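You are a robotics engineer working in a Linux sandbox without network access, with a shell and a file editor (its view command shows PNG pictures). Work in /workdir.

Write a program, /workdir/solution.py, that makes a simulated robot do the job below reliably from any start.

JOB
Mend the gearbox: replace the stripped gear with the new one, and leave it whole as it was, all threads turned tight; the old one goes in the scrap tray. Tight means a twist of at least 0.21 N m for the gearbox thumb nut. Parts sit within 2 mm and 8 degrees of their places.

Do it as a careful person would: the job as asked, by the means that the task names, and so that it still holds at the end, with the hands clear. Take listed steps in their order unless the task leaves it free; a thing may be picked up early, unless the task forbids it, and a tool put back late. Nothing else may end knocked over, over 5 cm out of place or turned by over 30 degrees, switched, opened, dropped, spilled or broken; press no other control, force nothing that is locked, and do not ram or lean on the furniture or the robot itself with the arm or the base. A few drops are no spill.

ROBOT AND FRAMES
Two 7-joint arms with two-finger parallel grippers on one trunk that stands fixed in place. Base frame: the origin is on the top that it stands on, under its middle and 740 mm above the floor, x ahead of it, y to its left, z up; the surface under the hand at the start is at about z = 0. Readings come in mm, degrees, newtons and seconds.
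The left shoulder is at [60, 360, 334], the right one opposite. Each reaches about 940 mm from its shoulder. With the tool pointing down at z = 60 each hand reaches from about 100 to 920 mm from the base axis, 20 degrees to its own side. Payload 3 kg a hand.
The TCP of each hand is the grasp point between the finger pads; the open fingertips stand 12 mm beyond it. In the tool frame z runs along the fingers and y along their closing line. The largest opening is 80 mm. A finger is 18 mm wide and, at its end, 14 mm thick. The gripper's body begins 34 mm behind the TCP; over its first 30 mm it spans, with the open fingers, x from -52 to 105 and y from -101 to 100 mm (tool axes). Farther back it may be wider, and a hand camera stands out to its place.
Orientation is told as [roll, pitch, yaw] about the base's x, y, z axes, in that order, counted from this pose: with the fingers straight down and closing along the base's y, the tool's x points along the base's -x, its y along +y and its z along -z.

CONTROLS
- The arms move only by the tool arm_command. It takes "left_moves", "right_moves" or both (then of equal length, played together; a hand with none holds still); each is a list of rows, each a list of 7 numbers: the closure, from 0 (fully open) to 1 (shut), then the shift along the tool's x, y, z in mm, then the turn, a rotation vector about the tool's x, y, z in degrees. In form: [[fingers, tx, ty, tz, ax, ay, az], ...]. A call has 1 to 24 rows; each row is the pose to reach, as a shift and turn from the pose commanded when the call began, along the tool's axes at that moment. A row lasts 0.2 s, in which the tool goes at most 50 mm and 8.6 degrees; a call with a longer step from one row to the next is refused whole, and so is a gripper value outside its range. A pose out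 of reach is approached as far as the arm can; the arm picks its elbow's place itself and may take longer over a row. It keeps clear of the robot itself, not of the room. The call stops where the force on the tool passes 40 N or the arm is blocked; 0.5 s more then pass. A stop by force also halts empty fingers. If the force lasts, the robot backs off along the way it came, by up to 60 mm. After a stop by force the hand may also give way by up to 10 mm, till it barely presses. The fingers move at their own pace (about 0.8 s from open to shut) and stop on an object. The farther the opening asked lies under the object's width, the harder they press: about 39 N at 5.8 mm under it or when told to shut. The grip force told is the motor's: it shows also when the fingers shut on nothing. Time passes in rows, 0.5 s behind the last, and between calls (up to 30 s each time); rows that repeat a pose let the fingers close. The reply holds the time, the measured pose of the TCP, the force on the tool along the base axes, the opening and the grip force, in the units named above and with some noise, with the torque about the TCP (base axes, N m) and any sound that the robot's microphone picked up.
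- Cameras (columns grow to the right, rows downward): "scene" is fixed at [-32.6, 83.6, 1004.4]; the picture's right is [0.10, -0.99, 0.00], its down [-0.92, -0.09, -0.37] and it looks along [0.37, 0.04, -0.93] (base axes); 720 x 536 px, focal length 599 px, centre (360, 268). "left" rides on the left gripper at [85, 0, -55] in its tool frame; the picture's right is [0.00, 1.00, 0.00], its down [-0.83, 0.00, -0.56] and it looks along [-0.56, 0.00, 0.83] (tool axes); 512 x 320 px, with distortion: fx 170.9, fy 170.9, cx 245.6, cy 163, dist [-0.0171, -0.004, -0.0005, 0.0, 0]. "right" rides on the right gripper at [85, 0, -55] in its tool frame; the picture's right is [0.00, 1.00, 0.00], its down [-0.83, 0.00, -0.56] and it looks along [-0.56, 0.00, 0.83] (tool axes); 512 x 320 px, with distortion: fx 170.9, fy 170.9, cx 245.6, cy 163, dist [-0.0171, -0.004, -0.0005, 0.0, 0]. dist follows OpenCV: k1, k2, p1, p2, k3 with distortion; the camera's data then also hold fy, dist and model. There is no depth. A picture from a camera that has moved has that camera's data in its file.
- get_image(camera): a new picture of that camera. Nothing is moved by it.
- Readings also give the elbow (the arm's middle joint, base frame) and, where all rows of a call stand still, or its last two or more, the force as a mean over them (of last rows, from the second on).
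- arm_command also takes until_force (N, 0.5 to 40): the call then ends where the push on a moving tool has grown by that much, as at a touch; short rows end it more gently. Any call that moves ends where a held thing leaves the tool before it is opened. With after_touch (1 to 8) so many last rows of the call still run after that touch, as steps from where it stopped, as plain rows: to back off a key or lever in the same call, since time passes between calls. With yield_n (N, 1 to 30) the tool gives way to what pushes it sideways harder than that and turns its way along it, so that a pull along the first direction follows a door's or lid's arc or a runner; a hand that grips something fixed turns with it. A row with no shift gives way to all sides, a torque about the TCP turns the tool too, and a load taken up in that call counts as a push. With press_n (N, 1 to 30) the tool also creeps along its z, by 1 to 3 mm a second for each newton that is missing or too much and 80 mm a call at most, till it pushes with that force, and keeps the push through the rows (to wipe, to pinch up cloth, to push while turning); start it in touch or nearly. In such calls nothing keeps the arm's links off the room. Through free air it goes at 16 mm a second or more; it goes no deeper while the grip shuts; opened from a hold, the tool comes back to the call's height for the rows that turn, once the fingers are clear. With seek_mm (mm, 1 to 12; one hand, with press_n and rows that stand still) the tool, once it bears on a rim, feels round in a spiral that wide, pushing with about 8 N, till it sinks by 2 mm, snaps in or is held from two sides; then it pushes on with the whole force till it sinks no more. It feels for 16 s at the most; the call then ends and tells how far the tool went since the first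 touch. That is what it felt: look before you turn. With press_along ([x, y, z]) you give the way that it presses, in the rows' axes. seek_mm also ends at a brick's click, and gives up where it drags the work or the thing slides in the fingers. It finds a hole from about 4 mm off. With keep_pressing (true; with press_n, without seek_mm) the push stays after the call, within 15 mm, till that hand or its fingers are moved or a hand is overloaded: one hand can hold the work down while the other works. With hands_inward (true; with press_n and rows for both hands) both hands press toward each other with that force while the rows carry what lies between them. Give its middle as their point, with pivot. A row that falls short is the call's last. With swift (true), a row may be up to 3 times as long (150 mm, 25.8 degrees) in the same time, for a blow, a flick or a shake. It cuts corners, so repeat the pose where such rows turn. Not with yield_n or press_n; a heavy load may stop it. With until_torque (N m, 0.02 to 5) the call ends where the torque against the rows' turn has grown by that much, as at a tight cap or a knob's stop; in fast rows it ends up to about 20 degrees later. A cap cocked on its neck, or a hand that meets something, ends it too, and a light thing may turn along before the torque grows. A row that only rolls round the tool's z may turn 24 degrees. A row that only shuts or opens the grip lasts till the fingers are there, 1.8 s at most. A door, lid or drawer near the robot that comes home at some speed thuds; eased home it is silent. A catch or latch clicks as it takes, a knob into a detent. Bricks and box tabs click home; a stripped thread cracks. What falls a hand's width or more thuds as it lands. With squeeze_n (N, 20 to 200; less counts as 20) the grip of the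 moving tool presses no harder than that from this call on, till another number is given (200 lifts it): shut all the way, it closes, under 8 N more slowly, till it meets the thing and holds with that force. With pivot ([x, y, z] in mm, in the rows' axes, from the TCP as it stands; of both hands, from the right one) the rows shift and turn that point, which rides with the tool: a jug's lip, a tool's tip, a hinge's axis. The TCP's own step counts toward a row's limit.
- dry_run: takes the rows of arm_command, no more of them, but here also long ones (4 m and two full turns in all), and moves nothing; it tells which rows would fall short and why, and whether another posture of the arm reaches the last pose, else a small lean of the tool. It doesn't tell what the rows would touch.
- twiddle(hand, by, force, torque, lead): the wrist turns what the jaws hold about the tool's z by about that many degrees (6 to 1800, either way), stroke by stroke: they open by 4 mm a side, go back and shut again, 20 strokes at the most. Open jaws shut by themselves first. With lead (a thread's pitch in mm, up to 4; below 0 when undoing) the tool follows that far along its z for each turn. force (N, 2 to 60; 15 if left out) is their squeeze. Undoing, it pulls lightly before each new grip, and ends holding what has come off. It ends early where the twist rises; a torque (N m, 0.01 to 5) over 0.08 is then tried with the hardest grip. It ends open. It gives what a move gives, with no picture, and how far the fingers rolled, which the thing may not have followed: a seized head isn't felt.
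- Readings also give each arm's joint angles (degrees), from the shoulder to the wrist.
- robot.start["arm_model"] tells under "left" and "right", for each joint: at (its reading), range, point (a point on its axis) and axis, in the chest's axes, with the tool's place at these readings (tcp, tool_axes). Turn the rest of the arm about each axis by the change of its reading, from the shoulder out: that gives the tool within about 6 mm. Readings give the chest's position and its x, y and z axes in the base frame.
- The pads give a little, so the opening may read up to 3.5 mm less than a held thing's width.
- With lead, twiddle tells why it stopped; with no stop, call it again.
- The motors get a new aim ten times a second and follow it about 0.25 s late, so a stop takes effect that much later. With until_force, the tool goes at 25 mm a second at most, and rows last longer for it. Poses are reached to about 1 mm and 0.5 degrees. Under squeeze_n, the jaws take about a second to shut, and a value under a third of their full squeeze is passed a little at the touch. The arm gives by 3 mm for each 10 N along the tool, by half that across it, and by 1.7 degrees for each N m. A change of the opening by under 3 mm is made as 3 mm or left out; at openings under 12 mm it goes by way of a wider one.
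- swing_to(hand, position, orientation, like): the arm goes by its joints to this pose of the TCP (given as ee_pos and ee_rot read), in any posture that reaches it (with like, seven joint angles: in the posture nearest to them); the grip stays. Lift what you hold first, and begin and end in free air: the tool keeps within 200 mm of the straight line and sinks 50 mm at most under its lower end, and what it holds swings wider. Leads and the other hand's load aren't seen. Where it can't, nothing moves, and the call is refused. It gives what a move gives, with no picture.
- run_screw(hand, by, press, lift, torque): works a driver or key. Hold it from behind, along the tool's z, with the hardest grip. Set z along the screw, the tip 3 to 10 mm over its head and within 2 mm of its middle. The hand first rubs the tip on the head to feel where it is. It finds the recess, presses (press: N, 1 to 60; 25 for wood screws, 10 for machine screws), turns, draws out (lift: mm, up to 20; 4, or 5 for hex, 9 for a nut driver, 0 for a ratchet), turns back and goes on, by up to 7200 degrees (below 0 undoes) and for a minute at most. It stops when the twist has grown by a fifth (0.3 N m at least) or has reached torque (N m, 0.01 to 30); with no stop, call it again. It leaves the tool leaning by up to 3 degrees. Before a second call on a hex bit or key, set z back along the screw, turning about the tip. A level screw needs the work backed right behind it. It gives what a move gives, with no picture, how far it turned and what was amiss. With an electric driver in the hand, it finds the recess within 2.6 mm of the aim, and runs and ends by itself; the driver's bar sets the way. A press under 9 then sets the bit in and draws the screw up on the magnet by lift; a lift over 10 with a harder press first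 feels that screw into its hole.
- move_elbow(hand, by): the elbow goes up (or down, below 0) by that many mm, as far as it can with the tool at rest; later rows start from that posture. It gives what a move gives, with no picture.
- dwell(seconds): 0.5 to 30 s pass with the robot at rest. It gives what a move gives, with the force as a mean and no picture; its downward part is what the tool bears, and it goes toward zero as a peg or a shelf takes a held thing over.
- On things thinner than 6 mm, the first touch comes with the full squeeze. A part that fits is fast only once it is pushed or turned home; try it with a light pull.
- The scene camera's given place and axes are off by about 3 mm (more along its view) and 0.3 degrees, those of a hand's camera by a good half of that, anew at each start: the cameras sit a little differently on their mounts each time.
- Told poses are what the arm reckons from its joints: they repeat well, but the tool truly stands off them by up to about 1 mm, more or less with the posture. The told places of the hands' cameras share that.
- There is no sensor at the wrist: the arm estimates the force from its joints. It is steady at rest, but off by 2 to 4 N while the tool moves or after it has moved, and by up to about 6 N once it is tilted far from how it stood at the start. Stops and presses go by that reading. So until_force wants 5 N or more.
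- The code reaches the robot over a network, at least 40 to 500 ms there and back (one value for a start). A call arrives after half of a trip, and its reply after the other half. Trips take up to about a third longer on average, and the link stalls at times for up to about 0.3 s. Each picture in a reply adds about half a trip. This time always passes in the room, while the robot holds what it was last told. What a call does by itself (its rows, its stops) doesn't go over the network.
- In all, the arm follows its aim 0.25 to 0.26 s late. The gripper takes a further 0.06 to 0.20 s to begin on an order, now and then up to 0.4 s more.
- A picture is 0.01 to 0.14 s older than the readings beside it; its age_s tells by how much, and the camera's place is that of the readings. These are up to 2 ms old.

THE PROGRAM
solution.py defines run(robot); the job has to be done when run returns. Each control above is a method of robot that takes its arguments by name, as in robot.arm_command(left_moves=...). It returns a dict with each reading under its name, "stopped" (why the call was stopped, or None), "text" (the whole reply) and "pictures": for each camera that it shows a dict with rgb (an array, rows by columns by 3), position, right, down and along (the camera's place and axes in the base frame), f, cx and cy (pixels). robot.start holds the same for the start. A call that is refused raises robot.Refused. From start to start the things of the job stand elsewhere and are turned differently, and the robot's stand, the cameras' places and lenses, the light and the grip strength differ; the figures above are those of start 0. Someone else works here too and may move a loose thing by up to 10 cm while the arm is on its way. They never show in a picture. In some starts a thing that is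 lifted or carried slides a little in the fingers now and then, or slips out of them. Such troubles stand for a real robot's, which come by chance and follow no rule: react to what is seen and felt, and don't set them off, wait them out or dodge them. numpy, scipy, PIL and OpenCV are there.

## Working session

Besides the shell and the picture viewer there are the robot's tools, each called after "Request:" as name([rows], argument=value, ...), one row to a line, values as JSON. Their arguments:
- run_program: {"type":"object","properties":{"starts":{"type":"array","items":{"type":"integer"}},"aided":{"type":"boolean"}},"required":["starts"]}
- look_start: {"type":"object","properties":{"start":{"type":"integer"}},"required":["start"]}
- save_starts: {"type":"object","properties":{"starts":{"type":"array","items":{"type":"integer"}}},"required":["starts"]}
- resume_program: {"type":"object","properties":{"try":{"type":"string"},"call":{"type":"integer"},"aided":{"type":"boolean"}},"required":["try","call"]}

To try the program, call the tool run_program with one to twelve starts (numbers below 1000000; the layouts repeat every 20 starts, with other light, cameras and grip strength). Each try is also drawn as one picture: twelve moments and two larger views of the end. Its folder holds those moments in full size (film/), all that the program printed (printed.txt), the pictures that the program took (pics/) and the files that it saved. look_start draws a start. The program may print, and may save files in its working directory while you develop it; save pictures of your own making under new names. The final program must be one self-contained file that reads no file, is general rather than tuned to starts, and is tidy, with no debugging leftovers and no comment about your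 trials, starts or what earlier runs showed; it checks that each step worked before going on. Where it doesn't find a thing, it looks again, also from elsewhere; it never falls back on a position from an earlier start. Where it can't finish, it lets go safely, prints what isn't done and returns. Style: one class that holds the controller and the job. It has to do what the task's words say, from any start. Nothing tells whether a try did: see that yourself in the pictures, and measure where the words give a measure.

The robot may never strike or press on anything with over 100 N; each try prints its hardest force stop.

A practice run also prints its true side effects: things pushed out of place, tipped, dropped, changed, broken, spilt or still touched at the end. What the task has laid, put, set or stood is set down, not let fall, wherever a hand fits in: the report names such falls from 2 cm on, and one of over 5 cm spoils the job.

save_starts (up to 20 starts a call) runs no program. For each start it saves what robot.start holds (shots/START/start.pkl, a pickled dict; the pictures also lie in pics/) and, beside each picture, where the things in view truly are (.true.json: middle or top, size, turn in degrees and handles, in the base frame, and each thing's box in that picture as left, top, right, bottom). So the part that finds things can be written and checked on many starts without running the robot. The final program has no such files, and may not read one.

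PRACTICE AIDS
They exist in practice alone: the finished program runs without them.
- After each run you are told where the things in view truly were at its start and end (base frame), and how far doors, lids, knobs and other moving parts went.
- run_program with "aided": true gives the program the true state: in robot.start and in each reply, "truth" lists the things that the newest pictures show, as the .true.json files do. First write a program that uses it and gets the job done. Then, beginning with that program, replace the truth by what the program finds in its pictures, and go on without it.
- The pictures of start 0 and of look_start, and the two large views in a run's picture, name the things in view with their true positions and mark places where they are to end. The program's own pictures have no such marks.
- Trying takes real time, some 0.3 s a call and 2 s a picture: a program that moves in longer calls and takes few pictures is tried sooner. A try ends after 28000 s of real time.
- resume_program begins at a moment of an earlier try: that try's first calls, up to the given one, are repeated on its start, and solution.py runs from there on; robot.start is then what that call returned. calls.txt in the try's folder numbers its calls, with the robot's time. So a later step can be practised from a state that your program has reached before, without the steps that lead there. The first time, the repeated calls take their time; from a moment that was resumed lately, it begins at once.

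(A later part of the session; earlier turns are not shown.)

Request:
run_program(starts=[80,81,82,83,84,85,86,87,88,89,90,91])

```text
start 80: the program ran to its end; ended at 480 s after 253 calls; force stops 1, the hardest at 40 N; side effects: none; picture: runs/030_start80/film.png
truly, at the start (base frame, mm): gearbox body middle [255.0, 50.0, 42.0], turned -90.0 degrees; camera platform middle [255.0, 10.0, 57.0], turned -90.0 degrees; bridge bar middle [255.0, 62.0, 66.0], turned -90.0 degrees; gearbox thumb nut middle [255.0, 62.0, 77.0], turned -90.0 degrees; stripped gear middle [257.0, 62.0, 51.0], turned -90.0 degrees; pan scrap top [298.0, 325.0, 4.0], turned -88.0 degrees; gearbox leaflet middle [566.0, 44.0, 133.0], turned -90.0 degrees; scrap tray middle [298.0, 325.0, 15.0], turned -88.0 degrees; spares tray middle [285.0, -190.0, 6.0], turned -90.0 degrees
truly, at the end (base frame, mm): gearbox body middle [255.0, 50.0, 42.0], turned -90.0 degrees; camera platform middle [255.0, 10.0, 57.0], turned -89.0 degrees; new gear middle [254.0, 62.0, 51.0], turned -75.0 degrees; bridge bar middle [254.0, 62.0, 66.0], turned -90.0 degrees; gearbox thumb nut middle [254.0, 62.0, 77.0], turned 168.0 degrees; stripped gear middle [300.0, 323.0, 15.0], turned -61.0 degrees; pan scrap top [298.0, 325.0, 4.0], turned -88.0 degrees
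The gearbox is mended.
t 480.2 calls 253 emax 356.9 twists [-0.03, 0.28, 0.25, 0.25, 0.29, 0.39, 0.6, 0.48]

start 81: the program ran to its end; ended at 517 s after 267 calls; force stops 1, the hardest at 40 N; side effects: none; picture: runs/030_start81/film.png
truly, at the start (base frame, mm): gearbox body middle [312.0, 3.0, 42.0], turned -88.0 degrees; camera platform middle [314.0, -37.0, 57.0], turned -88.0 degrees; new gear middle [314.0, -212.0, 15.0], turned -88.0 degrees; bridge bar middle [312.0, 15.0, 66.0], turned -88.0 degrees; gearbox thumb nut middle [312.0, 15.0, 77.0], turned -88.0 degrees; stripped gear middle [313.0, 15.0, 51.0], turned -88.0 degrees; pan scrap top [386.0, 247.0, 4.0], turned -91.0 degrees; gearbox leaflet middle [580.0, 56.0, 133.0], turned -91.0 degrees; spares tray middle [350.0, -236.0, 6.0], turned -88.0 degrees; scrap tray middle [386.0, 247.0, 15.0], turned -91.0 degrees
truly, at the end (base frame, mm): gearbox body middle [311.0, 3.0, 42.0], turned -87.0 degrees; camera platform middle [313.0, -37.0, 57.0], turned -87.0 degrees; new gear middle [311.0, 15.0, 51.0], turned -72.0 degrees; bridge bar middle [310.0, 15.0, 66.0], turned -87.0 degrees; gearbox thumb nut middle [310.0, 15.0, 77.0], turned 175.0 degrees; stripped gear middle [387.0, 244.0, 15.0], turned 150.0 degrees; pan scrap top [386.0, 247.0, 4.0], turned -91.0 degrees
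Trying again: the gearbox is not where it was.
The gearbox is mended.
t 517.2 calls 267 emax 358.0 twists [0.28, 0.21, 0.13, 0.13, 0.39, 0.46, 0.33, 0.37]

start 82: the program ran to its end; ended at 504 s after 245 calls; force stops 0; side effects: none; picture: runs/030_start82/film.png
truly, at the start (base frame, mm): gearbox body middle [305.0, -100.0, 42.0], turned -90.0 degrees; camera platform middle [305.0, -140.0, 57.0], turned -90.0 degrees; new gear middle [300.0, -315.0, 15.0], turned -90.0 degrees; bridge bar middle [305.0, -88.0, 66.0], turned -90.0 degrees; gearbox thumb nut middle [305.0, -88.0, 77.0], turned -90.0 degrees; stripped gear middle [307.0, -88.0, 51.0], turned -90.0 degrees; pan scrap top [333.0, 135.0, 4.0], turned -91.0 degrees; gearbox leaflet middle [552.0, 20.0, 133.0], turned -81.0 degrees; scrap tray middle [333.0, 135.0, 15.0], turned -91.0 degrees; spares tray middle [335.0, -340.0, 6.0], turned -90.0 degrees
truly, at the end (base frame, mm): gearbox body middle [304.0, -100.0, 42.0], turned -89.0 degrees; camera platform middle [305.0, -140.0, 57.0], turned -87.0 degrees; new gear middle [303.0, -88.0, 51.0], turned -1.0 degrees; bridge bar middle [304.0, -88.0, 66.0], turned -89.0 degrees; gearbox thumb nut middle [304.0, -88.0, 77.0], turned -163.0 degrees; stripped gear middle [334.0, 129.0, 15.0], turned -135.0 degrees; pan scrap top [333.0, 135.0, 4.0], turned -91.0 degrees
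The gearbox is mended.
t 504.3 calls 245 emax 358.9 twists [0.04, 0.08, 0.08, 0.17, 0.39, 0.49, 0.5, 0.31]

start 83: the program ran to its end; ended at 499 s after 214 calls; force stops 0; side effects: none; picture: runs/030_start83/film.png
truly, at the start (base frame, mm): gearbox body middle [200.0, 1.0, 42.0], turned -105.0 degrees; camera platform middle [189.0, -37.0, 57.0], turned -105.0 degrees; new gear middle [250.0, -265.0, 15.0], turned -90.0 degrees; bridge bar middle [203.0, 13.0, 66.0], turned -105.0 degrees; gearbox thumb nut middle [203.0, 13.0, 77.0], turned -105.0 degrees; stripped gear middle [204.0, 12.0, 51.0], turned -105.0 degrees; pan scrap top [286.0, 199.0, 4.0], turned -96.0 degrees; gearbox leaflet middle [538.0, 5.0, 133.0], turned -95.0 degrees; spares tray middle [285.0, -290.0, 6.0], turned -90.0 degrees; scrap tray middle [286.0, 199.0, 15.0], turned -96.0 degrees
truly, at the end (base frame, mm): gearbox body middle [199.0, 1.0, 42.0], turned -105.0 degrees; camera platform middle [189.0, -37.0, 57.0], turned -105.0 degrees; new gear middle [203.0, 13.0, 51.0], turned -75.0 degrees; bridge bar middle [203.0, 13.0, 66.0], turned -105.0 degrees; gearbox thumb nut middle [203.0, 13.0, 77.0], turned 120.0 degrees; stripped gear middle [289.0, 194.0, 15.0], turned -135.0 degrees; pan scrap top [286.0, 199.0, 4.0], turned -96.0 degrees
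The gearbox is mended.
t 498.6 calls 214 emax 358.9 twists [0.0, -0.08, 0.03, 0.2, 0.36, 0.23, 0.44, 0.52]

start 84: the program ran to its end; ended at 488 s after 262 calls; force stops 0; side effects: none; picture: runs/030_start84/film.png
truly, at the start (base frame, mm): gearbox body middle [310.0, -142.0, 42.0], turned -81.0 degrees; camera platform middle [316.0, -182.0, 57.0], turned -81.0 degrees; new gear middle [339.0, -356.0, 15.0], turned -81.0 degrees; bridge bar middle [308.0, -131.0, 66.0], turned -81.0 degrees; gearbox thumb nut middle [308.0, -131.0, 77.0], turned -81.0 degrees; stripped gear middle [310.0, -130.0, 51.0], turned -81.0 degrees; pan scrap top [344.0, 127.0, 4.0], turned -108.0 degrees; gearbox leaflet middle [545.0, -18.0, 133.0], turned -91.0 degrees; spares tray middle [377.0, -375.0, 6.0], turned -81.0 degrees
truly, at the end (base frame, mm): gearbox body middle [309.0, -142.0, 42.0], turned -81.0 degrees; camera platform middle [316.0, -182.0, 57.0], turned -81.0 degrees; new gear middle [307.0, -130.0, 51.0], turned -51.0 degrees; bridge bar middle [308.0, -130.0, 66.0], turned -81.0 degrees; gearbox thumb nut middle [307.0, -130.0, 77.0], turned 39.0 degrees; stripped gear middle [346.0, 125.0, 15.0], turned -135.0 degrees; pan scrap top [344.0, 127.0, 4.0], turned -108.0 degrees
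The gearbox is mended.
t 488.2 calls 262 emax 357.0 twists [0.41, 0.21, 0.27, 0.2, 0.62, 0.43, 0.45, 0.36]

start 85: the program ran to its end; ended at 563 s after 304 calls; force stops 0; side effects: none; picture: runs/030_start85/film.png
truly, at the start (base frame, mm): gearbox body middle [305.0, 0.0, 42.0], turned -90.0 degrees; camera platform middle [305.0, -40.0, 57.0], turned -90.0 degrees; new gear middle [300.0, -215.0, 15.0], turned -90.0 degrees; bridge bar middle [305.0, 12.0, 66.0], turned -90.0 degrees; gearbox thumb nut middle [305.0, 12.0, 77.0], turned -90.0 degrees; stripped gear middle [307.0, 12.0, 51.0], turned -90.0 degrees; pan scrap top [365.0, 228.0, 4.0], turned -90.0 degrees; gearbox leaflet middle [575.0, 66.0, 133.0], turned -82.0 degrees; scrap tray middle [365.0, 228.0, 15.0], turned -90.0 degrees; spares tray middle [335.0, -240.0, 6.0], turned -90.0 degrees
truly, at the end (base frame, mm): gearbox body middle [306.0, -1.0, 42.0], turned -91.0 degrees; camera platform middle [305.0, -41.0, 57.0], turned -90.0 degrees; new gear middle [306.0, 11.0, 51.0], turned -76.0 degrees; bridge bar middle [306.0, 11.0, 66.0], turned -91.0 degrees; gearbox thumb nut middle [306.0, 11.0, 77.0], turned -28.0 degrees; stripped gear middle [368.0, 224.0, 15.0], turned -135.0 degrees; pan scrap top [365.0, 228.0, 4.0], turned -90.0 degrees
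Trying again: the thumb nut has slipped out of the fingers.
Trying again: the new gear has slipped out of the fingers.
Trying again: the thumb nut has slipped out of the fingers.
The gearbox is mended.
t 563.4 calls 304 emax 358.2 twists [0.31, 0.26, 0.16, 0.14, 0.36, 0.51, 0.47, 0.51]

start 86: the program ran to its end; ended at 483 s after 238 calls; force stops 0; side effects: none; picture: runs/030_start86/film.png
truly, at the start (base frame, mm): gearbox body middle [255.0, -50.0, 42.0], turned -90.0 degrees; camera platform middle [255.0, -90.0, 57.0], turned -90.0 degrees; new gear middle [250.0, -265.0, 15.0], turned -90.0 degrees; bridge bar middle [255.0, -38.0, 66.0], turned -90.0 degrees; gearbox thumb nut middle [255.0, -38.0, 77.0], turned -90.0 degrees; stripped gear middle [257.0, -38.0, 51.0], turned -90.0 degrees; pan scrap top [318.0, 212.0, 4.0], turned -77.0 degrees; gearbox leaflet middle [545.0, 66.0, 133.0], turned -87.0 degrees; spares tray middle [285.0, -290.0, 6.0], turned -90.0 degrees; scrap tray middle [318.0, 212.0, 15.0], turned -77.0 degrees
truly, at the end (base frame, mm): gearbox body middle [255.0, -50.0, 42.0], turned -90.0 degrees; camera platform middle [255.0, -90.0, 57.0], turned -90.0 degrees; new gear middle [254.0, -38.0, 51.0], turned 1.0 degrees; bridge bar middle [255.0, -38.0, 66.0], turned -90.0 degrees; gearbox thumb nut middle [254.0, -38.0, 77.0], turned 5.0 degrees; stripped gear middle [321.0, 209.0, 15.0], turned -125.0 degrees; pan scrap top [318.0, 212.0, 4.0], turned -77.0 degrees
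The gearbox is mended.
t 482.7 calls 238 emax 358.1 twists [0.05, -0.04, 0.45, 0.21, 0.23, 0.41, 0.44, 0.52]

start 87: the program ran to its end; ended at 513 s after 242 calls; force stops 0; side effects: none; picture: runs/030_start87/film.png
truly, at the start (base frame, mm): gearbox body middle [305.0, 0.0, 42.0], turned -90.0 degrees; camera platform middle [305.0, -40.0, 57.0], turned -90.0 degrees; new gear middle [300.0, -215.0, 15.0], turned -90.0 degrees; bridge bar middle [305.0, 12.0, 66.0], turned -90.0 degrees; gearbox thumb nut middle [305.0, 12.0, 77.0], turned -90.0 degrees; stripped gear middle [307.0, 12.0, 51.0], turned -90.0 degrees; pan scrap top [363.0, 246.0, 4.0], turned -61.0 degrees; gearbox leaflet middle [587.0, -70.0, 133.0], turned -95.0 degrees; spares tray middle [335.0, -240.0, 6.0], turned -90.0 degrees; scrap tray middle [363.0, 246.0, 15.0], turned -61.0 degrees
truly, at the end (base frame, mm): gearbox body middle [304.0, -1.0, 42.0], turned -90.0 degrees; camera platform middle [304.0, -41.0, 57.0], turned -90.0 degrees; new gear middle [304.0, 11.0, 51.0], turned -74.0 degrees; bridge bar middle [304.0, 11.0, 66.0], turned -90.0 degrees; gearbox thumb nut middle [304.0, 11.0, 77.0], turned -14.0 degrees; stripped gear middle [364.0, 244.0, 15.0], turned -135.0 degrees; pan scrap top [363.0, 246.0, 4.0], turned -61.0 degrees
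Trying again: the thumb nut has slipped out of the fingers.
The gearbox is mended.
t 513.1 calls 242 emax 359.0 twists [0.08, 0.15, 0.37, 0.22, 0.57, 0.45, 0.44, 0.51]

start 88: the program ran to its end; ended at 430 s after 245 calls; force stops 0; side effects: none; picture: runs/030_start88/film.png
truly, at the start (base frame, mm): gearbox body middle [253.0, 83.0, 42.0], turned -107.0 degrees; camera platform middle [241.0, 45.0, 57.0], turned -107.0 degrees; new gear middle [300.0, -165.0, 15.0], turned -90.0 degrees; bridge bar middle [256.0, 95.0, 66.0], turned -107.0 degrees; gearbox thumb nut middle [256.0, 95.0, 77.0], turned -107.0 degrees; stripped gear middle [258.0, 94.0, 51.0], turned -107.0 degrees; pan scrap top [375.0, 280.0, 4.0], turned -93.0 degrees; gearbox leaflet middle [630.0, 97.0, 133.0], turned -91.0 degrees; scrap tray middle [375.0, 280.0, 15.0], turned -93.0 degrees; spares tray middle [335.0, -190.0, 6.0], turned -90.0 degrees
truly, at the end (base frame, mm): gearbox body middle [251.0, 85.0, 42.0], turned -106.0 degrees; camera platform middle [240.0, 47.0, 57.0], turned -106.0 degrees; new gear middle [254.0, 97.0, 51.0], turned -92.0 degrees; bridge bar middle [255.0, 97.0, 66.0], turned -106.0 degrees; gearbox thumb nut middle [255.0, 97.0, 77.0], turned 62.0 degrees; stripped gear middle [376.0, 274.0, 15.0], turned -136.0 degrees; pan scrap top [375.0, 280.0, 4.0], turned -93.0 degrees
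The gearbox is mended.
t 430.1 calls 245 emax 358.2 twists [0.09, -0.03, 0.23, 0.15, 0.37, 0.39, 0.38, 0.42]

start 89: the program ran to its end; ended at 575 s after 314 calls; force stops 0; side effects: none; picture: runs/030_start89/film.png
truly, at the start (base frame, mm): gearbox body middle [192.0, 80.0, 42.0], turned -113.0 degrees; camera platform middle [176.0, 43.0, 57.0], turned -113.0 degrees; new gear middle [250.0, -165.0, 15.0], turned -90.0 degrees; bridge bar middle [196.0, 91.0, 66.0], turned -113.0 degrees; gearbox thumb nut middle [196.0, 91.0, 77.0], turned -113.0 degrees; stripped gear middle [198.0, 91.0, 51.0], turned -113.0 degrees; pan scrap top [335.0, 312.0, 4.0], turned -90.0 degrees; gearbox leaflet middle [566.0, 53.0, 133.0], turned -89.0 degrees; scrap tray middle [335.0, 312.0, 15.0], turned -90.0 degrees
truly, at the end (base frame, mm): gearbox body middle [192.0, 80.0, 42.0], turned -114.0 degrees; camera platform middle [176.0, 43.0, 57.0], turned -117.0 degrees; new gear middle [197.0, 91.0, 51.0], turned 82.0 degrees; bridge bar middle [197.0, 91.0, 66.0], turned -114.0 degrees; gearbox thumb nut middle [197.0, 91.0, 77.0], turned -109.0 degrees; stripped gear middle [337.0, 308.0, 15.0], turned -135.0 degrees; pan scrap top [335.0, 312.0, 4.0], turned -90.0 degrees
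Trying again: the new gear does not lie well in the fingers.
Trying again: the thumb nut is no longer where it was.
The gearbox is mended.
t 574.5 calls 314 emax 356.9 twists [0.29, 0.13, 0.3, 0.17, 0.33, 0.46, 0.52, 0.39]

start 90: the program ran to its end; ended at 481 s after 247 calls; force stops 0; side effects: none; picture: runs/030_start90/film.png
truly, at the start (base frame, mm): gearbox body middle [305.0, 0.0, 42.0], turned -90.0 degrees; camera platform middle [305.0, -40.0, 57.0], turned -90.0 degrees; new gear middle [300.0, -215.0, 15.0], turned -90.0 degrees; bridge bar middle [305.0, 12.0, 66.0], turned -90.0 degrees; gearbox thumb nut middle [305.0, 12.0, 77.0], turned -90.0 degrees; stripped gear middle [307.0, 12.0, 51.0], turned -90.0 degrees; pan scrap top [387.0, 247.0, 4.0], turned -110.0 degrees; scrap tray middle [387.0, 247.0, 15.0], turned -110.0 degrees; gearbox leaflet middle [585.0, -81.0, 133.0], turned -96.0 degrees; spares tray middle [335.0, -240.0, 6.0], turned -90.0 degrees
truly, at the end (base frame, mm): gearbox body middle [305.0, 1.0, 42.0], turned -90.0 degrees; camera platform middle [305.0, -40.0, 57.0], turned -88.0 degrees; new gear middle [305.0, 12.0, 51.0], turned -76.0 degrees; bridge bar middle [305.0, 13.0, 66.0], turned -90.0 degrees; gearbox thumb nut middle [305.0, 13.0, 77.0], turned -13.0 degrees; stripped gear middle [386.0, 243.0, 15.0], turned 163.0 degrees; pan scrap top [387.0, 247.0, 4.0], turned -110.0 degrees
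The gearbox is mended.
t 480.5 calls 247 emax 357.0 twists [-0.11, -0.06, -0.08, 0.01, 0.3, 0.42, 0.41, 0.27]

start 91: the program ran to its end; ended at 386 s after 208 calls; force stops 0; side effects: none; picture: runs/030_start91/film.png
truly, at the start (base frame, mm): gearbox body middle [231.0, 140.0, 42.0], turned -105.0 degrees; camera platform middle [221.0, 101.0, 57.0], turned -105.0 degrees; new gear middle [300.0, -115.0, 15.0], turned -90.0 degrees; bridge bar middle [234.0, 151.0, 66.0], turned -105.0 degrees; gearbox thumb nut middle [234.0, 151.0, 77.0], turned -105.0 degrees; stripped gear middle [236.0, 151.0, 51.0], turned -105.0 degrees; pan scrap top [367.0, 333.0, 4.0], turned -96.0 degrees; gearbox leaflet middle [589.0, 71.0, 133.0], turned -100.0 degrees; scrap tray middle [367.0, 333.0, 15.0], turned -96.0 degrees
truly, at the end (base frame, mm): gearbox body middle [231.0, 140.0, 42.0], turned -105.0 degrees; camera platform middle [221.0, 101.0, 57.0], turned -104.0 degrees; new gear middle [234.0, 151.0, 51.0], turned -47.0 degrees; bridge bar middle [235.0, 151.0, 66.0], turned -106.0 degrees; gearbox thumb nut middle [234.0, 151.0, 77.0], turned 22.0 degrees; stripped gear middle [366.0, 329.0, 15.0], turned -136.0 degrees; pan scrap top [367.0, 333.0, 4.0], turned -96.0 degrees
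The gearbox is mended.
t 386.3 calls 208 emax 356.8 twists [0.05, 0.07, -0.05, 0.26, 0.34, 0.37, 0.38, 0.63]
```

```bash
cd /workdir; cat dev/lg.py; cat dev/ev.py; cat dev/dbg.py; for s in 80 81; do grep -n -i "stop" runs/030_start$s/log.txt | head -20; done
```

```text
import sys,re
# lg.py run from to [f]: log lines between calls
d,a,b=sys.argv[1],int(sys.argv[2]),int(sys.argv[3]); fits=len(sys.argv)>4
n=0
for l in open(f'/workdir/runs/{d}/log.txt'):
    m=re.match(r'\s+#(\d+)',l)
    if m: n=int(m.group(1))
    if a<=n<=b and (fits or not l.startswith('      fit')) and not l.startswith('> use'):
        l=re.sub(r'\s+',' ',l).replace(', ',',').replace('[ ','[').replace("until_force",'uf').replace("the force on the tool",'force').replace(' (right hand)','').replace(' (left hand)','')
        if fits and sys.argv[4]=='s': l=l.split('| from')[0]
        print(l[:230])
import sys,re
# ev.py run [from to]: events only
d=sys.argv[1]; a,b=(int(sys.argv[2]),int(sys.argv[3])) if len(sys.argv)>3 else (0,9999); n=0
for l in open(f'/workdir/runs/{d}/log.txt'):
    m=re.match(r'\s+#(\d+)',l)
    if m: n=int(m.group(1))
    if a<=n<=b and (l.startswith(('**','!!','   = [')) or 'passed its limit' in l or 'blocked' in l):
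        l=re.sub(r'\s+',' ',l).replace(', ',',').replace('[ ','[').replace('.0,',',').replace('.0]',']').replace('. ',' ')
        print(n,l[:150])


# ---- development only
import time as _time
np.set_printoptions(precision=1, suppress=True, linewidth=220)
_log = open('log.txt', 'w')
def _L(*a):
    print(*a, file=_log, flush=True)
def _P(p):
    return 'None' if p is None else f"{np.round(p.p,1)} yaw {heading(p.R):.1f} tilt {tilt(p):.1f}"
_fit = fit
def fit(views, thing, guess, slack, others=(), mount_slack=(0,) * 6):
    r = _fit(views, thing, guess, slack, others, mount_slack)
    _L('      fit', thing.name, len(views), 'q %.2f' % r.quality, _P(r.pose), '| from', _P(guess), *([np.round(r.mount, 2).tolist()] if max(mount_slack) else []))
    return r
MAXM = 6
class Abort(Exception): pass
class Dev(GearboxMender):
    n = 0
    emax = 0
    def call(self, control, **o):
        try:
            return super().call(control, **o)
        finally:
            self.n += 1; t = self.tool(); rows = o.pop(self.hand + '_moves', []); r = self.readings
            E = np.array(self.reading('elbow')); self.emax = max(self.emax, E[1])
            extra = [l for l in r['text'].split('\n') if not l.startswith(('left_', 'right_', 'chest', 't:', 'stopped')) and not any(k in l for k in ('mean', 'stops so', 'joints allow', 'head pan'))]
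            _L(f"   #{self.n} t{r['t']:.0f} {self.hand[0]}", f'n{len(rows)}' if rows else control, (o if rows else '') or '', t.p, self.reading('ee_rot'), 'F', self.reading('contact_force'), 'Tz', self.reading('ft_torque')[2], 'w', self.reading('gripper_width'), 'Ey %.0f lat %.0f' % (E[1], direction(bearing(t.p[:2] - SHOULDERS[self.hand]) + 90) @ (E[:2] - SHOULDERS[self.hand])), (r['stopped'] or '').split(';')[0], *extra)
    truth = None
    def true(self, part):
        return [(t['centre'], t['tilt']) for t in self.truth or [] if part.name in t['name']]
    def twist(self, a):
        r = super().twist(a); self.tw = getattr(self, 'tw', []) + [r]; return r
    def look(self):
        v = super().look(); self.n += 1
        import pickle; pickle.dump(dict(n=self.n, hand=self.hand, tcp=self.tool().p, w=self.reading('gripper_width'), mount=v['mount'], pic={k: v[k] for k in 'rgb position right down along f fy cx cy dist'.split()}, rig=tuple(self.rigs[self.hand]), places={t.name: tuple(p) for t, p in self.places.items()}, truth=self.truth), open(f'look{self.n:03d}.pkl', 'wb')) if self.in_doubt else None
        _L(f'   #{self.n} look', self.hand, 'w', self.reading('gripper_width'), 'tcp', v['tool'].p.tolist())
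        return v
def _wrap(name):
    f = getattr(GearboxMender, name)
    def g(self, *a, **k):
        if name not in ('roomiest', 'use', 'release'): _L('>', name, *[getattr(x, 'name', '') for x in a if isinstance(x, Thing)])
        try: r = f(self, *a, **k)
        except Mishap as m:
            if name in ('bring', 'tighten', 'find_things') and m is not getattr(self, 'lastm', None): self.lastm = m; _L('!! MISHAP', m); self.mis = getattr(self, 'mis', 0) + 1
            if getattr(self, 'mis', 0) >= MAXM: raise Abort(m)
            raise
        if name in ('locate',): _L('   =', _P(self.places[a[0]]), 'mid', to_base(self.places[a[0]], a[0].solids[-1].top / 2 * UP if a[0] in (NUT, BAR) else 11 * UP), 'TRUE', self.true(a[0]))
        if name == 'roomiest': _L('   =', r.tool.p, 'turn %.0f' % self.wrist_turn(r.tool), 'lean', np.degrees(np.arcsin(r.tool.R[2, :2])), 'play',r.play,'w %.0f bonus %.0f strain %.0f' % (r.width, r.bonus, self.strain(r.tool)), 'of', len(a[0]))
        if name in ('measure_grasp', 'pick'): _L('   grasp', self.grasp.p, turn_vector(GRIP_AXES.T @ self.grasp.R))
        if name in ('meshing_turn', 'tighten'): _L('   =', r)
        return r
    setattr(Dev, name, g)
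for _n in 'roomiest search_askew survey calibrate locate measure_grasp meshing_turn reach_for pick lift release set_down park pass_over measure_nut scrap fit_on run_nut tighten bring use find_things'.split(): _wrap(_n)
DEV = Dev
def run(robot):
    d = DEV(robot); gi = robot.get_image
    def get_image(**k):
        r = gi(**k); d.truth = r.get('truth'); return r
    class Proxy:
        def __getattr__(self, k): return get_image if k == 'get_image' else getattr(robot, k)
    d.robot = Proxy()
    try: d.mend()
    except Abort as a: print('ABORT', a)
    print('t', d.readings['t'], 'calls', d.n, 'emax', d.emax, 'twists', getattr(d, 'tw', [])[-8:])
82:   #53 t132 r n14 {'until_force': 7} [329.9 220.3  21.6] [-0.1, -0.4, 75.1] F [-0.6, -0.2, 1.3] Tz 0.15 w 26.4 Ey -139 lat -64 stopped in row 9 (right hand): the force on the tool changed by as much as was asked
119:   #72 t166 r n14 {'until_force': 7} [ 411.2 -379.2   12.4] [0.0, 0.1, 0.1] F [-1.2, 0.2, 0.9] Tz 0.05 w 25.1 Ey -358 lat 12 stopped in row 11 (right hand): the force on the tool passed its limit at 40 N (the readings are from after the stop)
165:   #91 t202 r n14 {'until_force': 7} [297.6 322.3  28.6] [-0.1, -0.3, 150.1] F [-1.3, -0.7, 2.7] Tz 0.14 w 22.9 Ey -93 lat -59 stopped in row 14 (right hand): the force on the tool changed by as much as was asked
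227:   #121 t256 l n13 {'until_force': 7} [254.6  62.6  64.7] [-0.2, 0.0, -60.0] F [2.0, 0.1, 0.6] Tz 0.01 w 22.6 Ey 268 lat 18 stopped in row 12 (left hand): the force on the tool changed by as much as was asked
276:   #146 t300 r n20 {'until_force': 7} [254.7  62.6  78.4] [-0.3, 0.0, 0.2] F [-0.9, -1.2, 1.7] Tz 0.22 w 24.8 Ey -234 lat -54 stopped in row 20 (right hand): the force on the tool changed by as much as was asked
323:   #170 t337 r n10 {'until_force': 7} [254.7  62.4  92. ] [0.0, 0.2, 0.3] F [-1.8, 0.4, 4.1] Tz 0.03 w 26.4 Ey -224 lat -8 stopped in row 9 (right hand): the force on the tool changed by as much as was asked
83:   #52 t134 r n14 {'until_force': 7} [229.7 180.9  13.8] [-0.2, -0.1, 104.9] F [-0.1, -1.8, -0.2] Tz -0.01 w 27.0 Ey -153 lat -95 stopped in row 13 (right hand): the force on the tool changed by as much as was asked
117:   #68 t167 r n14 {'until_force': 7} [ 409.1 -400.3   12. ] [-0.1, -0.2, 0.0] F [1.1, -1.0, -0.6] Tz 0.07 w 25.1 Ey -375 lat 6 stopped in row 13 (right hand): the force on the tool passed its limit at 40 N (the readings are from after the stop)
162:   #86 t204 r n14 {'until_force': 7} [388.  245.4  27.4] [0.3, 0.2, 0.4] F [0.7, -2.2, 1.3] Tz 0.0 w 23.2 Ey -105 lat -5 stopped in row 14 (right hand): the force on the tool changed by as much as was asked
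220:   #112 t257 l n13 {'until_force': 7} [310.8  15.7  64.1] [-0.1, -0.2, -58.0] F [1.0, 0.0, 2.6] Tz 0.02 w 22.4 Ey 257 lat 40 stopped in row 12 (left hand): the force on the tool changed by as much as was asked
270:   #138 t301 r n20 {'until_force': 7} [310.3  15.3  96.5] [-0.2, 0.3, 2.7] F [1.6, -2.4, 0.9] Tz 0.03 w 25.1 Ey -262 lat -36 stopped in row 5 (right hand): the force on the tool changed by as much as was asked
271:   #139 t305 r n2 {'press_n': 7, 'seek_mm': 3} [311.5  15.3  75.2] [-0.2, 0.2, 2.6] F [2.9, -1.2, 0.6] Tz 0.01 w 25.1 Ey -251 lat -43 stopped in row 2 (right hand): it sank and bears again, or is held from two sides the right tool went since the first touch: [1.2, -0.2, -21.1]
272:   #140 t306 r n3 {'until_force': 7} [311.6  15.3  75.2] [-0.2, 0.2, 2.7] F [1.6, -1.6, 1.8] Tz 0.09 w 25.1 Ey -251 lat -43 stopped in row 3 (right hand): the force on the tool changed by as much as was asked
315:   #160 t340 r n10 {'until_force': 7} [311.   15.2  93.6] [0.2, -0.1, 3.0] F [0.9, -0.7, 0.2] Tz 0.11 w 27.0 Ey -239 lat 2 stopped in row 8 (right hand): the force on the tool changed by as much as was asked
```

```bash
cd /workdir; python dev/lg.py 030_start80 62 76; echo; python dev/lg.py 030_start81 58 72; echo; for d in runs/030_* runs/026_* runs/025_*; do echo -n "$d "; awk '/> pick bridge/{f=1} f&&/> set_down/{g=1} g&&/until_force.: 7/{print; exit}' $d/log.txt | sed 's/stopped in//; s/(right hand)//; s/(left hand)//; s/the force on the tool//' | tr -s ' ' | cut -c1-190; done
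```

```text
 #62 look right w 30.1 tcp [255.2,62.7,99.7] 
 #63 t144 r n1 [254.7 61.8 99.2] [0.3,-0.1,0.6] F [0.2,0.2,1.9] Tz -0.06 w 30.1 Ey -237 lat -26 
 #64 t145 r n1 [254.8 61.8 99.2] [-0.1,0.3,0.1] F [-0.7,0.1,1.4] Tz 0.0 w 30.1 Ey -237 lat -26 
 #65 t146 r n1 [254.9 62.9 99.1] [0.0,0.3,0.6] F [-0.9,0.1,2.6] Tz 0.05 w 30.1 Ey -236 lat -25 
 #66 t147 r n1 [254.2 62.2 100.3] [0.0,-0.2,0.1] F [0.2,0.2,0.3] Tz 0.04 w 30.1 Ey -237 lat -25 
 #67 t150 r n11 {'uf': 8} [254.3 62.3 74.6] [-0.1,-0.2,0.1] F [-1.4,-0.7,2.2] Tz 0.08 w 30.1 Ey -221 lat -31 
 #68 t151 r n1 [254.3 62.4 74.6] [0.0,-0.2,0.1] F [-1.2,-0.8,2.4] Tz 0.08 w 25.1 Ey -221 lat -31 
> lift 
 #69 t154 r n9 {'uf': 12} [254.4 62.3 101.3] [-0.1,-0.2,0.1] F [-2.0,0.8,-0.2] Tz -0.11 w 25.1 Ey -238 lat -25 
 grasp [-0.2 0. 12.1] [0. 0. 0.] 
> park 
> set_down 
 = [410. -380. 12.1] turn -9 lean [0. 0.] play 4.5 w 25 bonus -6 strain 1 of 240 
 #70 t158 r n14 [411.5 -378.7 118.6] [0.1,0.2,0.1] F [-1.4,-0.8,1.0] Tz 0.0 w 25.1 Ey -371 lat -8 
 #71 t163 r n19 {'uf': 10} [411.3 -379.2 24.7] [0.1,0.1,0.1] F [-1.2,-0.4,1.9] Tz 0.11 w 25.1 Ey -355 lat 14 
 #72 t166 r n14 {'uf': 7} [411.2 -379.2 12.4] [0.0,0.1,0.1] F [-1.2,0.2,0.9] Tz 0.05 w 25.1 Ey -358 lat 12 stopped in row 11: force passed its limit at 40 N (the readings are from after the stop) 
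 #73 t167 r n1 [411.2 -379.2 12.4] [0.0,0.1,0.1] F [-1.6,-0.2,1.2] Tz 0.04 w 30.1 Ey -358 lat 12 
> bring bridge bar gearbox 
> locate bridge bar 
 #74 t169 r n6 [436.6 -374.7 120.1] [0.2,0.2,9.1] F [-2.1,0.7,0.9] Tz 0.02 w 30.1 Ey -367 lat -4 
 #75 look right w 30.1 tcp [436.6,-374.7,120.1] 
 = [411.5 -379.1 0.8] yaw 90.1 tilt 0.8 mid [411.5 -379.1 4.8] TRUE [] 
> bring stripped gear scrap tray 
> locate stripped gear 
 #76 t173 r n14 [261.8 87.7 118.9] [-0.3,0.5,76.9] F [-0.2,-1.8,0.9] Tz -0.07 w 30.1 Ey -233 lat -22 

 #58 t141 r n1 [320.9 39.2 119.8] [0.2,0.2,68.4] F [0.3,-0.1,0.1] Tz -0.17 w 30.8 Ey -266 lat -40 
 #59 t144 r n9 [311.5 15.7 120. ] [0.2,-0.2,2.1] F [0.9,-0.4,0.5] Tz -0.03 w 30.8 Ey -270 lat -20 
 #60 t146 r n5 {'uf': 14} [310.9 15.1 99.7] [0.2,-0.2,2.9] F [1.5,-1.5,0.2] Tz 0.22 w 30.8 Ey -260 lat -28 
 #61 look right w 30.8 tcp [310.9,15.1,99.7] 
 #62 t147 r n1 [311. 15.1 98.7] [-0.2,0.2,2.9] F [1.5,-1.6,0.2] Tz 0.2 w 30.8 Ey -260 lat -29 
 #63 t150 r n11 {'uf': 8} [311.1 14.8 73.9] [-0.2,0.2,2.9] F [0.3,-2.0,-0.2] Tz 0.08 w 30.8 Ey -247 lat -37 
 #64 t151 r n1 [311.1 14.8 73.9] [-0.2,0.2,2.9] F [0.1,-1.8,-0.3] Tz 0.1 w 25.1 Ey -247 lat -37 
> lift 
 #65 t154 r n9 {'uf': 12} [311. 15. 100.5] [-0.2,0.2,2.9] F [1.3,-0.7,-0.5] Tz -0.12 w 25.1 Ey -261 lat -29 
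 grasp [0.3 0. 11.6] [0. 0. 0.] 
> park 
> set_down 
 = [410. -400. 11.6] turn -5 lean [0. 0.] play 4.5 w 25 bonus 14 strain 0 of 240 
 #66 t158 r n14 [409. -399.1 120.6] [0.0,-0.2,0.0] F [0.1,-1.7,-0.2] Tz -0.1 w 25.1 Ey -370 lat -5 
 #67 t164 r n19 {'uf': 10} [408.4 -400. 26.3] [-0.1,-0.2,0.0] F [1.7,-0.3,0.3] Tz 0.06 w 25.1 Ey -372 lat 7 
 #68 t167 r n14 {'uf': 7} [409.1 -400.3 12. ] [-0.1,-0.2,0.0] F [1.1,-1.0,-0.6] Tz 0.07 w 25.1 Ey -375 lat 6 stopped in row 13: force passed its limit at 40 N (the readings are from after the stop) 
 #69 t168 r n1 [409.1 -400.3 12. ] [-0.1,-0.2,0.0] F [0.8,-0.8,-0.1] Tz 0.09 w 30.0 Ey -375 lat 6 
> bring bridge bar gearbox 
> locate bridge bar 
 #70 t170 r n5 [434.1 -397.8 119.9] [-0.1,0.0,5.5] F [0.9,-1.8,-0.1] Tz -0.08 w 30.0 Ey -369 lat -2 
 #71 look right w 30.0 tcp [434.1,-397.8,119.9] 
 = [408.4 -400.3 0.9] yaw 89.6 tilt 1.1 mid [408.5 -400.3 4.9] TRUE [] 
> bring stripped gear scrap tray 
> locate stripped gear 
 #72 t174 r n12 [320.2 38.4 120.6] [0.3,0.2,68.3] F [0.9,-2.1,-1.1] Tz -0.01 w 30.0 Ey -258 lat -24 

runs/030_start80  #72 t166 r n14 {'until_force': 7} [ 411.2 -379.2 12.4] [0.0, 0.1, 0.1] F [-1.2, 0.2, 0.9] Tz 0.05 w 25.1 Ey -358 lat 12 row 11 : passed its limit at 40 N (the readings are from after the st
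runs/030_start81  #68 t167 r n14 {'until_force': 7} [ 409.1 -400.3 12. ] [-0.1, -0.2, 0.0] F [1.1, -1.0, -0.6] Tz 0.07 w 25.1 Ey -375 lat 6 row 13 : passed its limit at 40 N (the readings are from after the 
runs/030_start82  #68 t169 r n14 {'until_force': 7} [330.1 300.9 11.7] [-0.3, -0.1, 0.1] F [-1.2, -0.2, -0.1] Tz 0.06 w 25.2 Ey -102 lat -62 row 13 : changed by as much as was asked
runs/030_start83  #68 t175 r n14 {'until_force': 7} [ 309.7 -119.9 12.7] [0.0, 0.0, -30.0] F [0.7, -0.1, -0.8] Tz 0.11 w 25.2 Ey -235 lat -2 row 13 : changed by as much as was asked
runs/030_start84  #67 t157 r n14 {'until_force': 7} [348.9 300.6 12.6] [-0.1, 0.1, 15.2] F [-0.3, -1.1, 0.8] Tz 0.19 w 25.1 Ey -103 lat -59 row 13 : changed by as much as was asked
runs/030_start85  #79 t181 r n14 {'until_force': 7} [ 409.8 -419.9 12.6] [0.1, -0.1, -0.1] F [-0.6, -0.5, -0.1] Tz 0.11 w 25.2 Ey -377 lat 14 row 11 : changed by as much as was asked
runs/030_start86  #66 t162 r n14 {'until_force': 7} [ 430.1 -439.9 15.9] [-0.2, -0.2, -0.1] F [-1.8, 0.0, 0.6] Tz 0.13 w 24.8 Ey -390 lat 10 row 10 : changed by as much as was asked
runs/030_start87  #72 t178 r n14 {'until_force': 7} [ 409.8 -419.9 12.6] [-0.3, 0.2, -0.1] F [-0.6, 0.9, 2.2] Tz 0.21 w 25.1 Ey -320 lat 71 row 13 : changed by as much as was asked
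runs/030_start88  #68 t153 r n14 {'until_force': 7} [430.1 60.4 12.2] [0.0, 0.0, -0.4] F [1.1, -0.7, 0.9] Tz 0.1 w 25.0 Ey -140 lat 50 row 14 : changed by as much as was asked
runs/030_start89  #68 t151 r n14 {'until_force': 7} [350.5 180.7 11.8] [-0.1, 0.0, 14.9] F [-0.2, 0.3, 1.9] Tz 0.16 w 25.2 Ey -114 lat 17 row 12 : changed by as much as was asked
runs/030_start90  #71 t161 r n14 {'until_force': 7} [ 408.9 -420. 12.6] [-0.1, 0.0, -0.2] F [-0.1, -0.8, 1.2] Tz -0.07 w 25.2 Ey -370 lat 21 row 13 : changed by as much as was asked
runs/030_start91  #67 t147 r n14 {'until_force': 7} [390.2 179.9 12.4] [0.0, 0.1, 15.2] F [-1.0, -1.0, 2.1] Tz 0.13 w 25.0 Ey -119 lat 9 row 13 : changed by as much as was asked
runs/026_start60  #68 t168 r n14 {'until_force': 7} [ 411.8 -399.5 12.7] [0.0, 0.0, 0.3] F [-0.3, 0.1, 1.7] Tz 0.05 w 25.0 Ey -353 lat 28 row 13 : changed by as much as was asked
runs/026_start62  #70 t178 r n14 {'until_force': 7} [330.3 300.8 12.3] [0.0, 0.1, -0.1] F [-2.6, -0.1, 1.5] Tz 0.15 w 25.2 Ey -102 lat -60 row 12 : changed by as much as was asked
runs/026_start63  #68 t156 r n14 {'until_force': 7} [ 310.7 -120.7 12.7] [0.1, 0.2, -30.3] F [0.1, -1.1, 0.6] Tz 0.09 w 25.2 Ey -234 lat 0 row 12 : changed by as much as was asked
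runs/026_start65  #69 t152 r n14 {'until_force': 7} [ 408.6 -420.5 13. ] [-0.4, 0.0, -0.4] F [-1.5, -0.1, 0.0] Tz 0.14 w 25.2 Ey -369 lat 23 row 13 : changed by as much as was asked
runs/026_start66  #70 t182 r n14 {'until_force': 7} [ 430.5 -439.6 15.1] [0.0, 0.0, -0.1] F [0.6, 1.3, 1.5] Tz 0.01 w 24.9 Ey -390 lat 10 row 10 : changed by as much as was asked
runs/026_start70  #69 t147 r n14 {'until_force': 7} [ 410. -420.3 12.5] [0.2, 0.2, -0.2] F [-0.6, 0.6, -0.1] Tz 0.09 w 25.2 Ey -378 lat 13 row 12 : changed by as much as was asked
runs/026_start72  #67 t145 r n14 {'until_force': 7} [409.9 101.7 12.8] [0.1, 0.3, 45.0] F [1.8, 1.2, 2.2] Tz -0.03 w 25.2 Ey -193 lat -60 row 12 : changed by as much as was asked
runs/026_start74  #69 t156 r n14 {'until_force': 7} [ 410.9 -419.7 12.7] [-0.1, -0.3, 0.0] F [0.1, -1.2, 1.3] Tz 0.14 w 25.2 Ey -382 lat 9 row 12 : changed by as much as was asked
runs/026_start75  #73 t150 r n14 {'until_force': 7} [ 408.9 -419.9 12.3] [-0.2, 0.0, -0.4] F [-0.7, -1.2, 0.2] Tz -0.05 w 25.2 Ey -331 lat 61 row 13 : changed by as much as was asked
runs/026_start77  #69 t153 r n14 {'until_force': 7} [190.2 100. 12.7] [0.0, -0.1, 0.0] F [-1.6, -0.2, 1.3] Tz 0.04 w 25.1 Ey -149 lat -8 row 13 : changed by as much as was asked
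runs/026_start78  #69 t151 r n14 {'until_force': 7} [389.7 0.1 12.2] [-0.2, -0.1, -15.2] F [-1.5, -1.6, 2.5] Tz 0.18 w 25.0 Ey -200 lat -9 row 12 : changed by as much as was asked
runs/026_start79  #72 t158 r n14 {'until_force': 7} [170.6 -21. 12.5] [0.2, 0.1, -0.1] F [-0.2, -0.5, 0.3] Tz 0.07 w 25.0 Ey -188 lat -13 row 13 : changed by as much as was asked
runs/025_start41  #68 t153 r n14 {'until_force': 7} [ 409.8 -399.1 15.2] [0.0, -0.2, 0.1] F [-0.2, 1.1, 0.1] Tz -0.04 w 24.8 Ey -355 lat 25 row 11 : changed by as much as was asked
runs/025_start42  #70 t157 r n14 {'until_force': 7} [329. 300.2 14.6] [0.1, -0.2, 0.2] F [-0.7, 0.2, 1.2] Tz 0.13 w 24.8 Ey -97 lat -49 row 13 : changed by as much as was asked
runs/025_start43  #68 t170 r n14 {'until_force': 7} [ 309.8 -120.1 12.9] [0.1, -0.1, -30.1] F [-0.2, 0.2, -0.2] Tz 0.06 w 25.2 Ey -243 lat -13 row 12 : changed by as much as was asked
runs/025_start46  #67 t155 r n14 {'until_force': 7} [ 431.2 -439.8 13.2] [0.2, 0.0, -0.1] F [-2.3, 1.1, 2.0] Tz 0.14 w 25.1 Ey -390 lat 10 row 11 : changed by as much as was asked
runs/025_start47  #66 t146 r n14 {'until_force': 7} [ 409.4 -420.3 12.5] [0.4, 0.1, 0.1] F [-0.6, -0.3, 0.4] Tz 0.17 w 25.1 Ey -376 lat 16 row 11 : changed by as much as was asked
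runs/025_start49  #71 t152 r n14 {'until_force': 7} [350.4 180.8 12.8] [-0.1, 0.0, 15.2] F [1.6, -1.5, 0.9] Tz 0.07 w 24.8 Ey -119 lat 7 row 11 : changed by as much as was asked
runs/025_start51  #71 t152 r n14 {'until_force': 7} [390.4 180.3 12.9] [-0.2, 0.0, 15.0] F [0.0, 0.9, 0.8] Tz 0.05 w 25.4 Ey -110 lat 27 row 13 : changed by as much as was asked
runs/025_start53  #72 t169 r n14 {'until_force': 7} [ 390.1 -199.4 12.3] [0.0, -0.1, -45.1] F [0.8, -1.4, 1.7] Tz -0.03 w 25.1 Ey -291 lat -15 row 13 : changed by as much as was asked
runs/025_start56  #71 t150 r n14 {'until_force': 7} [170.5 60. 12.6] [-0.2, -0.2, -0.1] F [0.6, -1.9, 2.2] Tz -0.13 w 25.1 Ey -168 lat -30 row 13 : changed by as much as was asked
runs/025_start57  #69 t155 r n14 {'until_force': 7} [189.7 99.1 14.7] [0.6, 0.0, 0.0] F [-0.4, -2.2, 3.0] Tz 0.01 w 24.9 Ey -155 lat -20 row 11 : changed by as much as was asked
runs/025_start64  #68 t168 r n14 {'until_force': 7} [352.1 300.7 11.5] [-0.4, 0.0, 14.9] F [-0.4, -2.8, 0.4] Tz 0.09 w 25.1 Ey -101 lat -55 row 13 : changed by as much as was asked
runs/025_start68  #72 t143 r n14 {'until_force': 7} [430.7 80.2 15.1] [0.3, 0.1, -0.1] F [1.9, -2.2, 1.9] Tz 0.32 w 24.9 Ey -162 lat 5 row 9 : changed by as much as was asked
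```

```bash
cd /workdir; cat runs/030_start80/printed.txt; ls runs/030_start80; sed -n 70,76p runs/030_start80/calls.txt | cut -c1-400
```

```text
The gearbox is mended.
t 480.2 calls 253 emax 356.9 twists [-0.03, 0.28, 0.25, 0.25, 0.29, 0.39, 0.6, 0.48]
calls.txt
film
film.png
log.txt
pics
printed.txt
solution.py
70 157.8 s arm_command
71 163.1 s arm_command
72 165.8 s arm_command
73 166.8 s arm_command
74 168.8 s arm_command
75 169.0 s get_image
76 172.8 s arm_command
```

```bash
cd /workdir; for s in 81 85 87 89; do echo == $s; python dev/ev.py 030_start$s | grep -v "turn -\?[0-9]* lean"; done
```

```text
== 81
11  = [311.7 15.5 70.2] yaw 91.7 tilt 0.0 mid [311.7 15.5 77.2] TRUE [] 
55  = [230.1 180.6 0.6] yaw -165.0 tilt 1.1 mid [230.1 180.7 7.6] TRUE [] 
57  = [311.1 15.2 62.3] yaw 92.6 tilt 0.0 mid [311.1 15.2 66.3] TRUE [] 
68  #68 t167 r n14 {'until_force': 7} [409.1 -400.3 12 ] [-0.1,-0.2,0] F [1.1,-1,-0.6] Tz 0.07 w 25.1 Ey -375 lat 6 stopped in row 13 (right hand): the f
71  = [408.4 -400.3 0.9] yaw 89.6 tilt 1.1 mid [408.5 -400.3 4.9] TRUE [] 
73  = [310.8 15.4 40 ] yaw 92.6 tilt 0.0 mid [310.8 15.4 51 ] TRUE [] 
89  = [387.8 245.6 3.6] yaw 90.9 tilt 1.4 mid [388 245.5 14.6] TRUE [] 
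99  = [314 -211.9 3 ] yaw 1.6 tilt 0.2 mid [314 -211.9 14 ] TRUE [] 
115  = [310.8 14.9 40.5] yaw 32.8 tilt 0.0 mid [310.8 14.9 51.5] TRUE [] 
120  = [408.8 -400.5 0.8] yaw 89.7 tilt 1.1 mid [408.9 -400.5 4.8] TRUE [] 
143  = [310.6 15.3 62.2] yaw 92.9 tilt 0.0 mid [310.6 15.3 66.2] TRUE [] 
145  = [229.8 180.9 0.4] yaw -165.0 tilt 0.9 mid [229.8 181 7.4] TRUE [] 
189 !! MISHAP the gearbox is not where it was 
191  = [310.4 15.6 70.7] yaw 92.7 tilt 0.0 mid [310.4 15.6 77.7] TRUE [] 
265  = [310.5 15.6 70 ] yaw 92.7 tilt 0.0 mid [310.5 15.6 77 ] TRUE [] 
== 85
11  = [304.6 12.3 70.3] yaw 89.9 tilt 0.0 mid [304.6 12.3 77.3] TRUE [] 
53 !! MISHAP the thumb nut has slipped out of the fingers 
66  = [231.9 75.2 0 ] yaw -176.6 tilt 1.5 mid [231.9 75 7 ] TRUE [] 
68  = [304.6 12 63 ] yaw 90.1 tilt 0.0 mid [304.6 12 67 ] TRUE [] 
82  = [410.1 -419.9 1.1] yaw 89.5 tilt 0.9 mid [410.2 -419.9 5.1] TRUE [] 
84  = [304.6 12.1 40.1] yaw 90.3 tilt 0.0 mid [304.6 12.1 51.1] TRUE [] 
103  = [366.3 226.5 2.6] yaw 104.2 tilt 1.2 mid [366 226.4 13.6] TRUE [] 
113  = [300 -215.1 3.4] yaw -0.4 tilt 0.4 mid [300 -215 14.4] TRUE [] 
123 !! MISHAP the new gear has slipped out of the fingers 
132  = [302.2 -214.1 3.7] yaw 13.4 tilt 0.5 mid [302.3 -214 14.7] TRUE [] 
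151  = [304.7 11.7 40.7] yaw 29.9 tilt 0.0 mid [304.7 11.7 51.7] TRUE [] 
156  = [410.1 -420 1 ] yaw 89.5 tilt 0.8 mid [410.2 -420 5 ] TRUE [] 
172  = [304.3 12 62.7] yaw 90.0 tilt 0.0 mid [304.3 12 66.7] TRUE [] 
174  = [231.8 74.4 1.2] yaw -180.0 tilt 0.9 mid [231.8 74.5 8.2] TRUE [] 
188  = [231.1 176.6 1.2] yaw -60.0 tilt 0.7 mid [231.1 176.6 8.2] TRUE [] 
197 !! MISHAP the thumb nut has slipped out of the fingers 
204  = [228.8 175 0.1] yaw 177.9 tilt 1.3 mid [228.8 175.2 7.1] TRUE [] 
249  = [304.4 12.2 70.7] yaw 90.2 tilt 0.0 mid [304.4 12.2 77.7] TRUE [] 
302  = [305.9 11.8 70.1] yaw 89.2 tilt 0.0 mid [305.9 11.8 77.1] TRUE [] 
== 87
11  = [304.9 12.1 70.8] yaw 89.9 tilt 0.0 mid [304.9 12.1 77.8] TRUE [] 
50 !! MISHAP the thumb nut has slipped out of the fingers 
59  = [230.2 180.9 -1 ] yaw -162.2 tilt 2.7 mid [230 180.7 6 ] TRUE [] 
61  = [304.6 11.9 62.8] yaw 90.0 tilt 0.0 mid [304.6 11.9 66.8] TRUE [] 
75  = [408.8 -420.4 0.9] yaw 90.0 tilt 0.9 mid [408.9 -420.4 4.9] TRUE [] 
77  = [304.3 12.2 40 ] yaw 90.4 tilt 0.0 mid [304.3 12.2 51 ] TRUE [] 
94  = [362.8 245.7 2.7] yaw 163.8 tilt 0.6 mid [362.6 245.7 13.7] TRUE [] 
104  = [300 -215.3 3.3] yaw 0.4 tilt 0.7 mid [299.8 -215.3 14.3] TRUE [] 
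121  = [304.6 11.7 40.7] yaw 30.4 tilt 0.0 mid [304.6 11.7 51.7] TRUE [] 
126  = [409.4 -420.5 0.6] yaw 89.8 tilt 0.7 mid [409.4 -420.5 4.6] TRUE [] 
145  = [304.5 10.2 62.8] yaw 89.6 tilt 0.0 mid [304.5 10.2 66.8] TRUE [] 
147  = [229.8 179.8 0.9] yaw -165.0 tilt 0.7 mid [229.8 179.9 7.9] TRUE [] 
191  = [304.2 10.6 71.1] yaw 90.0 tilt 0.0 mid [304.2 10.6 78.1] TRUE [] 
240  = [303.6 10.4 70.4] yaw 90.1 tilt 0.0 mid [303.6 10.4 77.4] TRUE [] 
== 89
11  = [195.8 90.7 70.5] yaw 66.2 tilt 0.0 mid [195.8 90.7 77.5] TRUE [] 
55  = [330.2 -40.5 1.1] yaw 165.0 tilt 0.5 mid [330.2 -40.5 8.1] TRUE [] 
57  = [195.7 90.8 62.4] yaw 66.9 tilt 0.0 mid [195.7 90.8 66.4] TRUE [] 
71  = [350.4 179.7 1.2] yaw 105.1 tilt 0.9 mid [350.4 179.7 5.2] TRUE [] 
73  = [196 91 40.9] yaw 66.8 tilt 0.0 mid [196 91 51.9] TRUE [] 
89  = [335.8 308.9 2.7] yaw 164.1 tilt 0.9 mid [335.6 308.9 13.7] TRUE [] 
93  = [249.3 -163.1 2.5] yaw 1.3 tilt 1.3 mid [249 -163.1 13.5] TRUE [] 
110  = [350.5 59.1 1.4] yaw 73.0 tilt 0.4 mid [350.4 59.1 12.4] TRUE [] 
123 !! MISHAP the new gear does not lie well in the fingers 
133  = [350.6 60.3 -1.1] yaw 90.8 tilt 0.3 mid [350.5 60.2 9.9] TRUE [] 
156  = [196.1 90.5 40.3] yaw -171.7 tilt 0.0 mid [196.1 90.5 51.3] TRUE [] 
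158  = [350.3 180.2 1 ] yaw 105.1 tilt 0.9 mid [350.3 180.3 5 ] TRUE [] 
176  = [195.6 90.8 62.9] yaw -113.3 tilt 0.0 mid [195.6 90.8 66.9] TRUE [] 
178  = [330.2 -40.3 1.1] yaw 165.0 tilt 0.4 mid [330.2 -40.2 8.1] TRUE [] 
182 !! MISHAP the thumb nut is no longer where it was 
195  = [268 -7.7 -0.6] yaw 161.5 tilt 2.1 mid [268 -7.9 6.4] TRUE [] 
238  = [196 90.7 71.1] yaw 66.3 tilt 0.0 mid [196 90.7 78.1] TRUE [] 
312  = [196.4 90.3 70.7] yaw 65.7 tilt 0.0 mid [196.4 90.3 77.7] TRUE [] 
```

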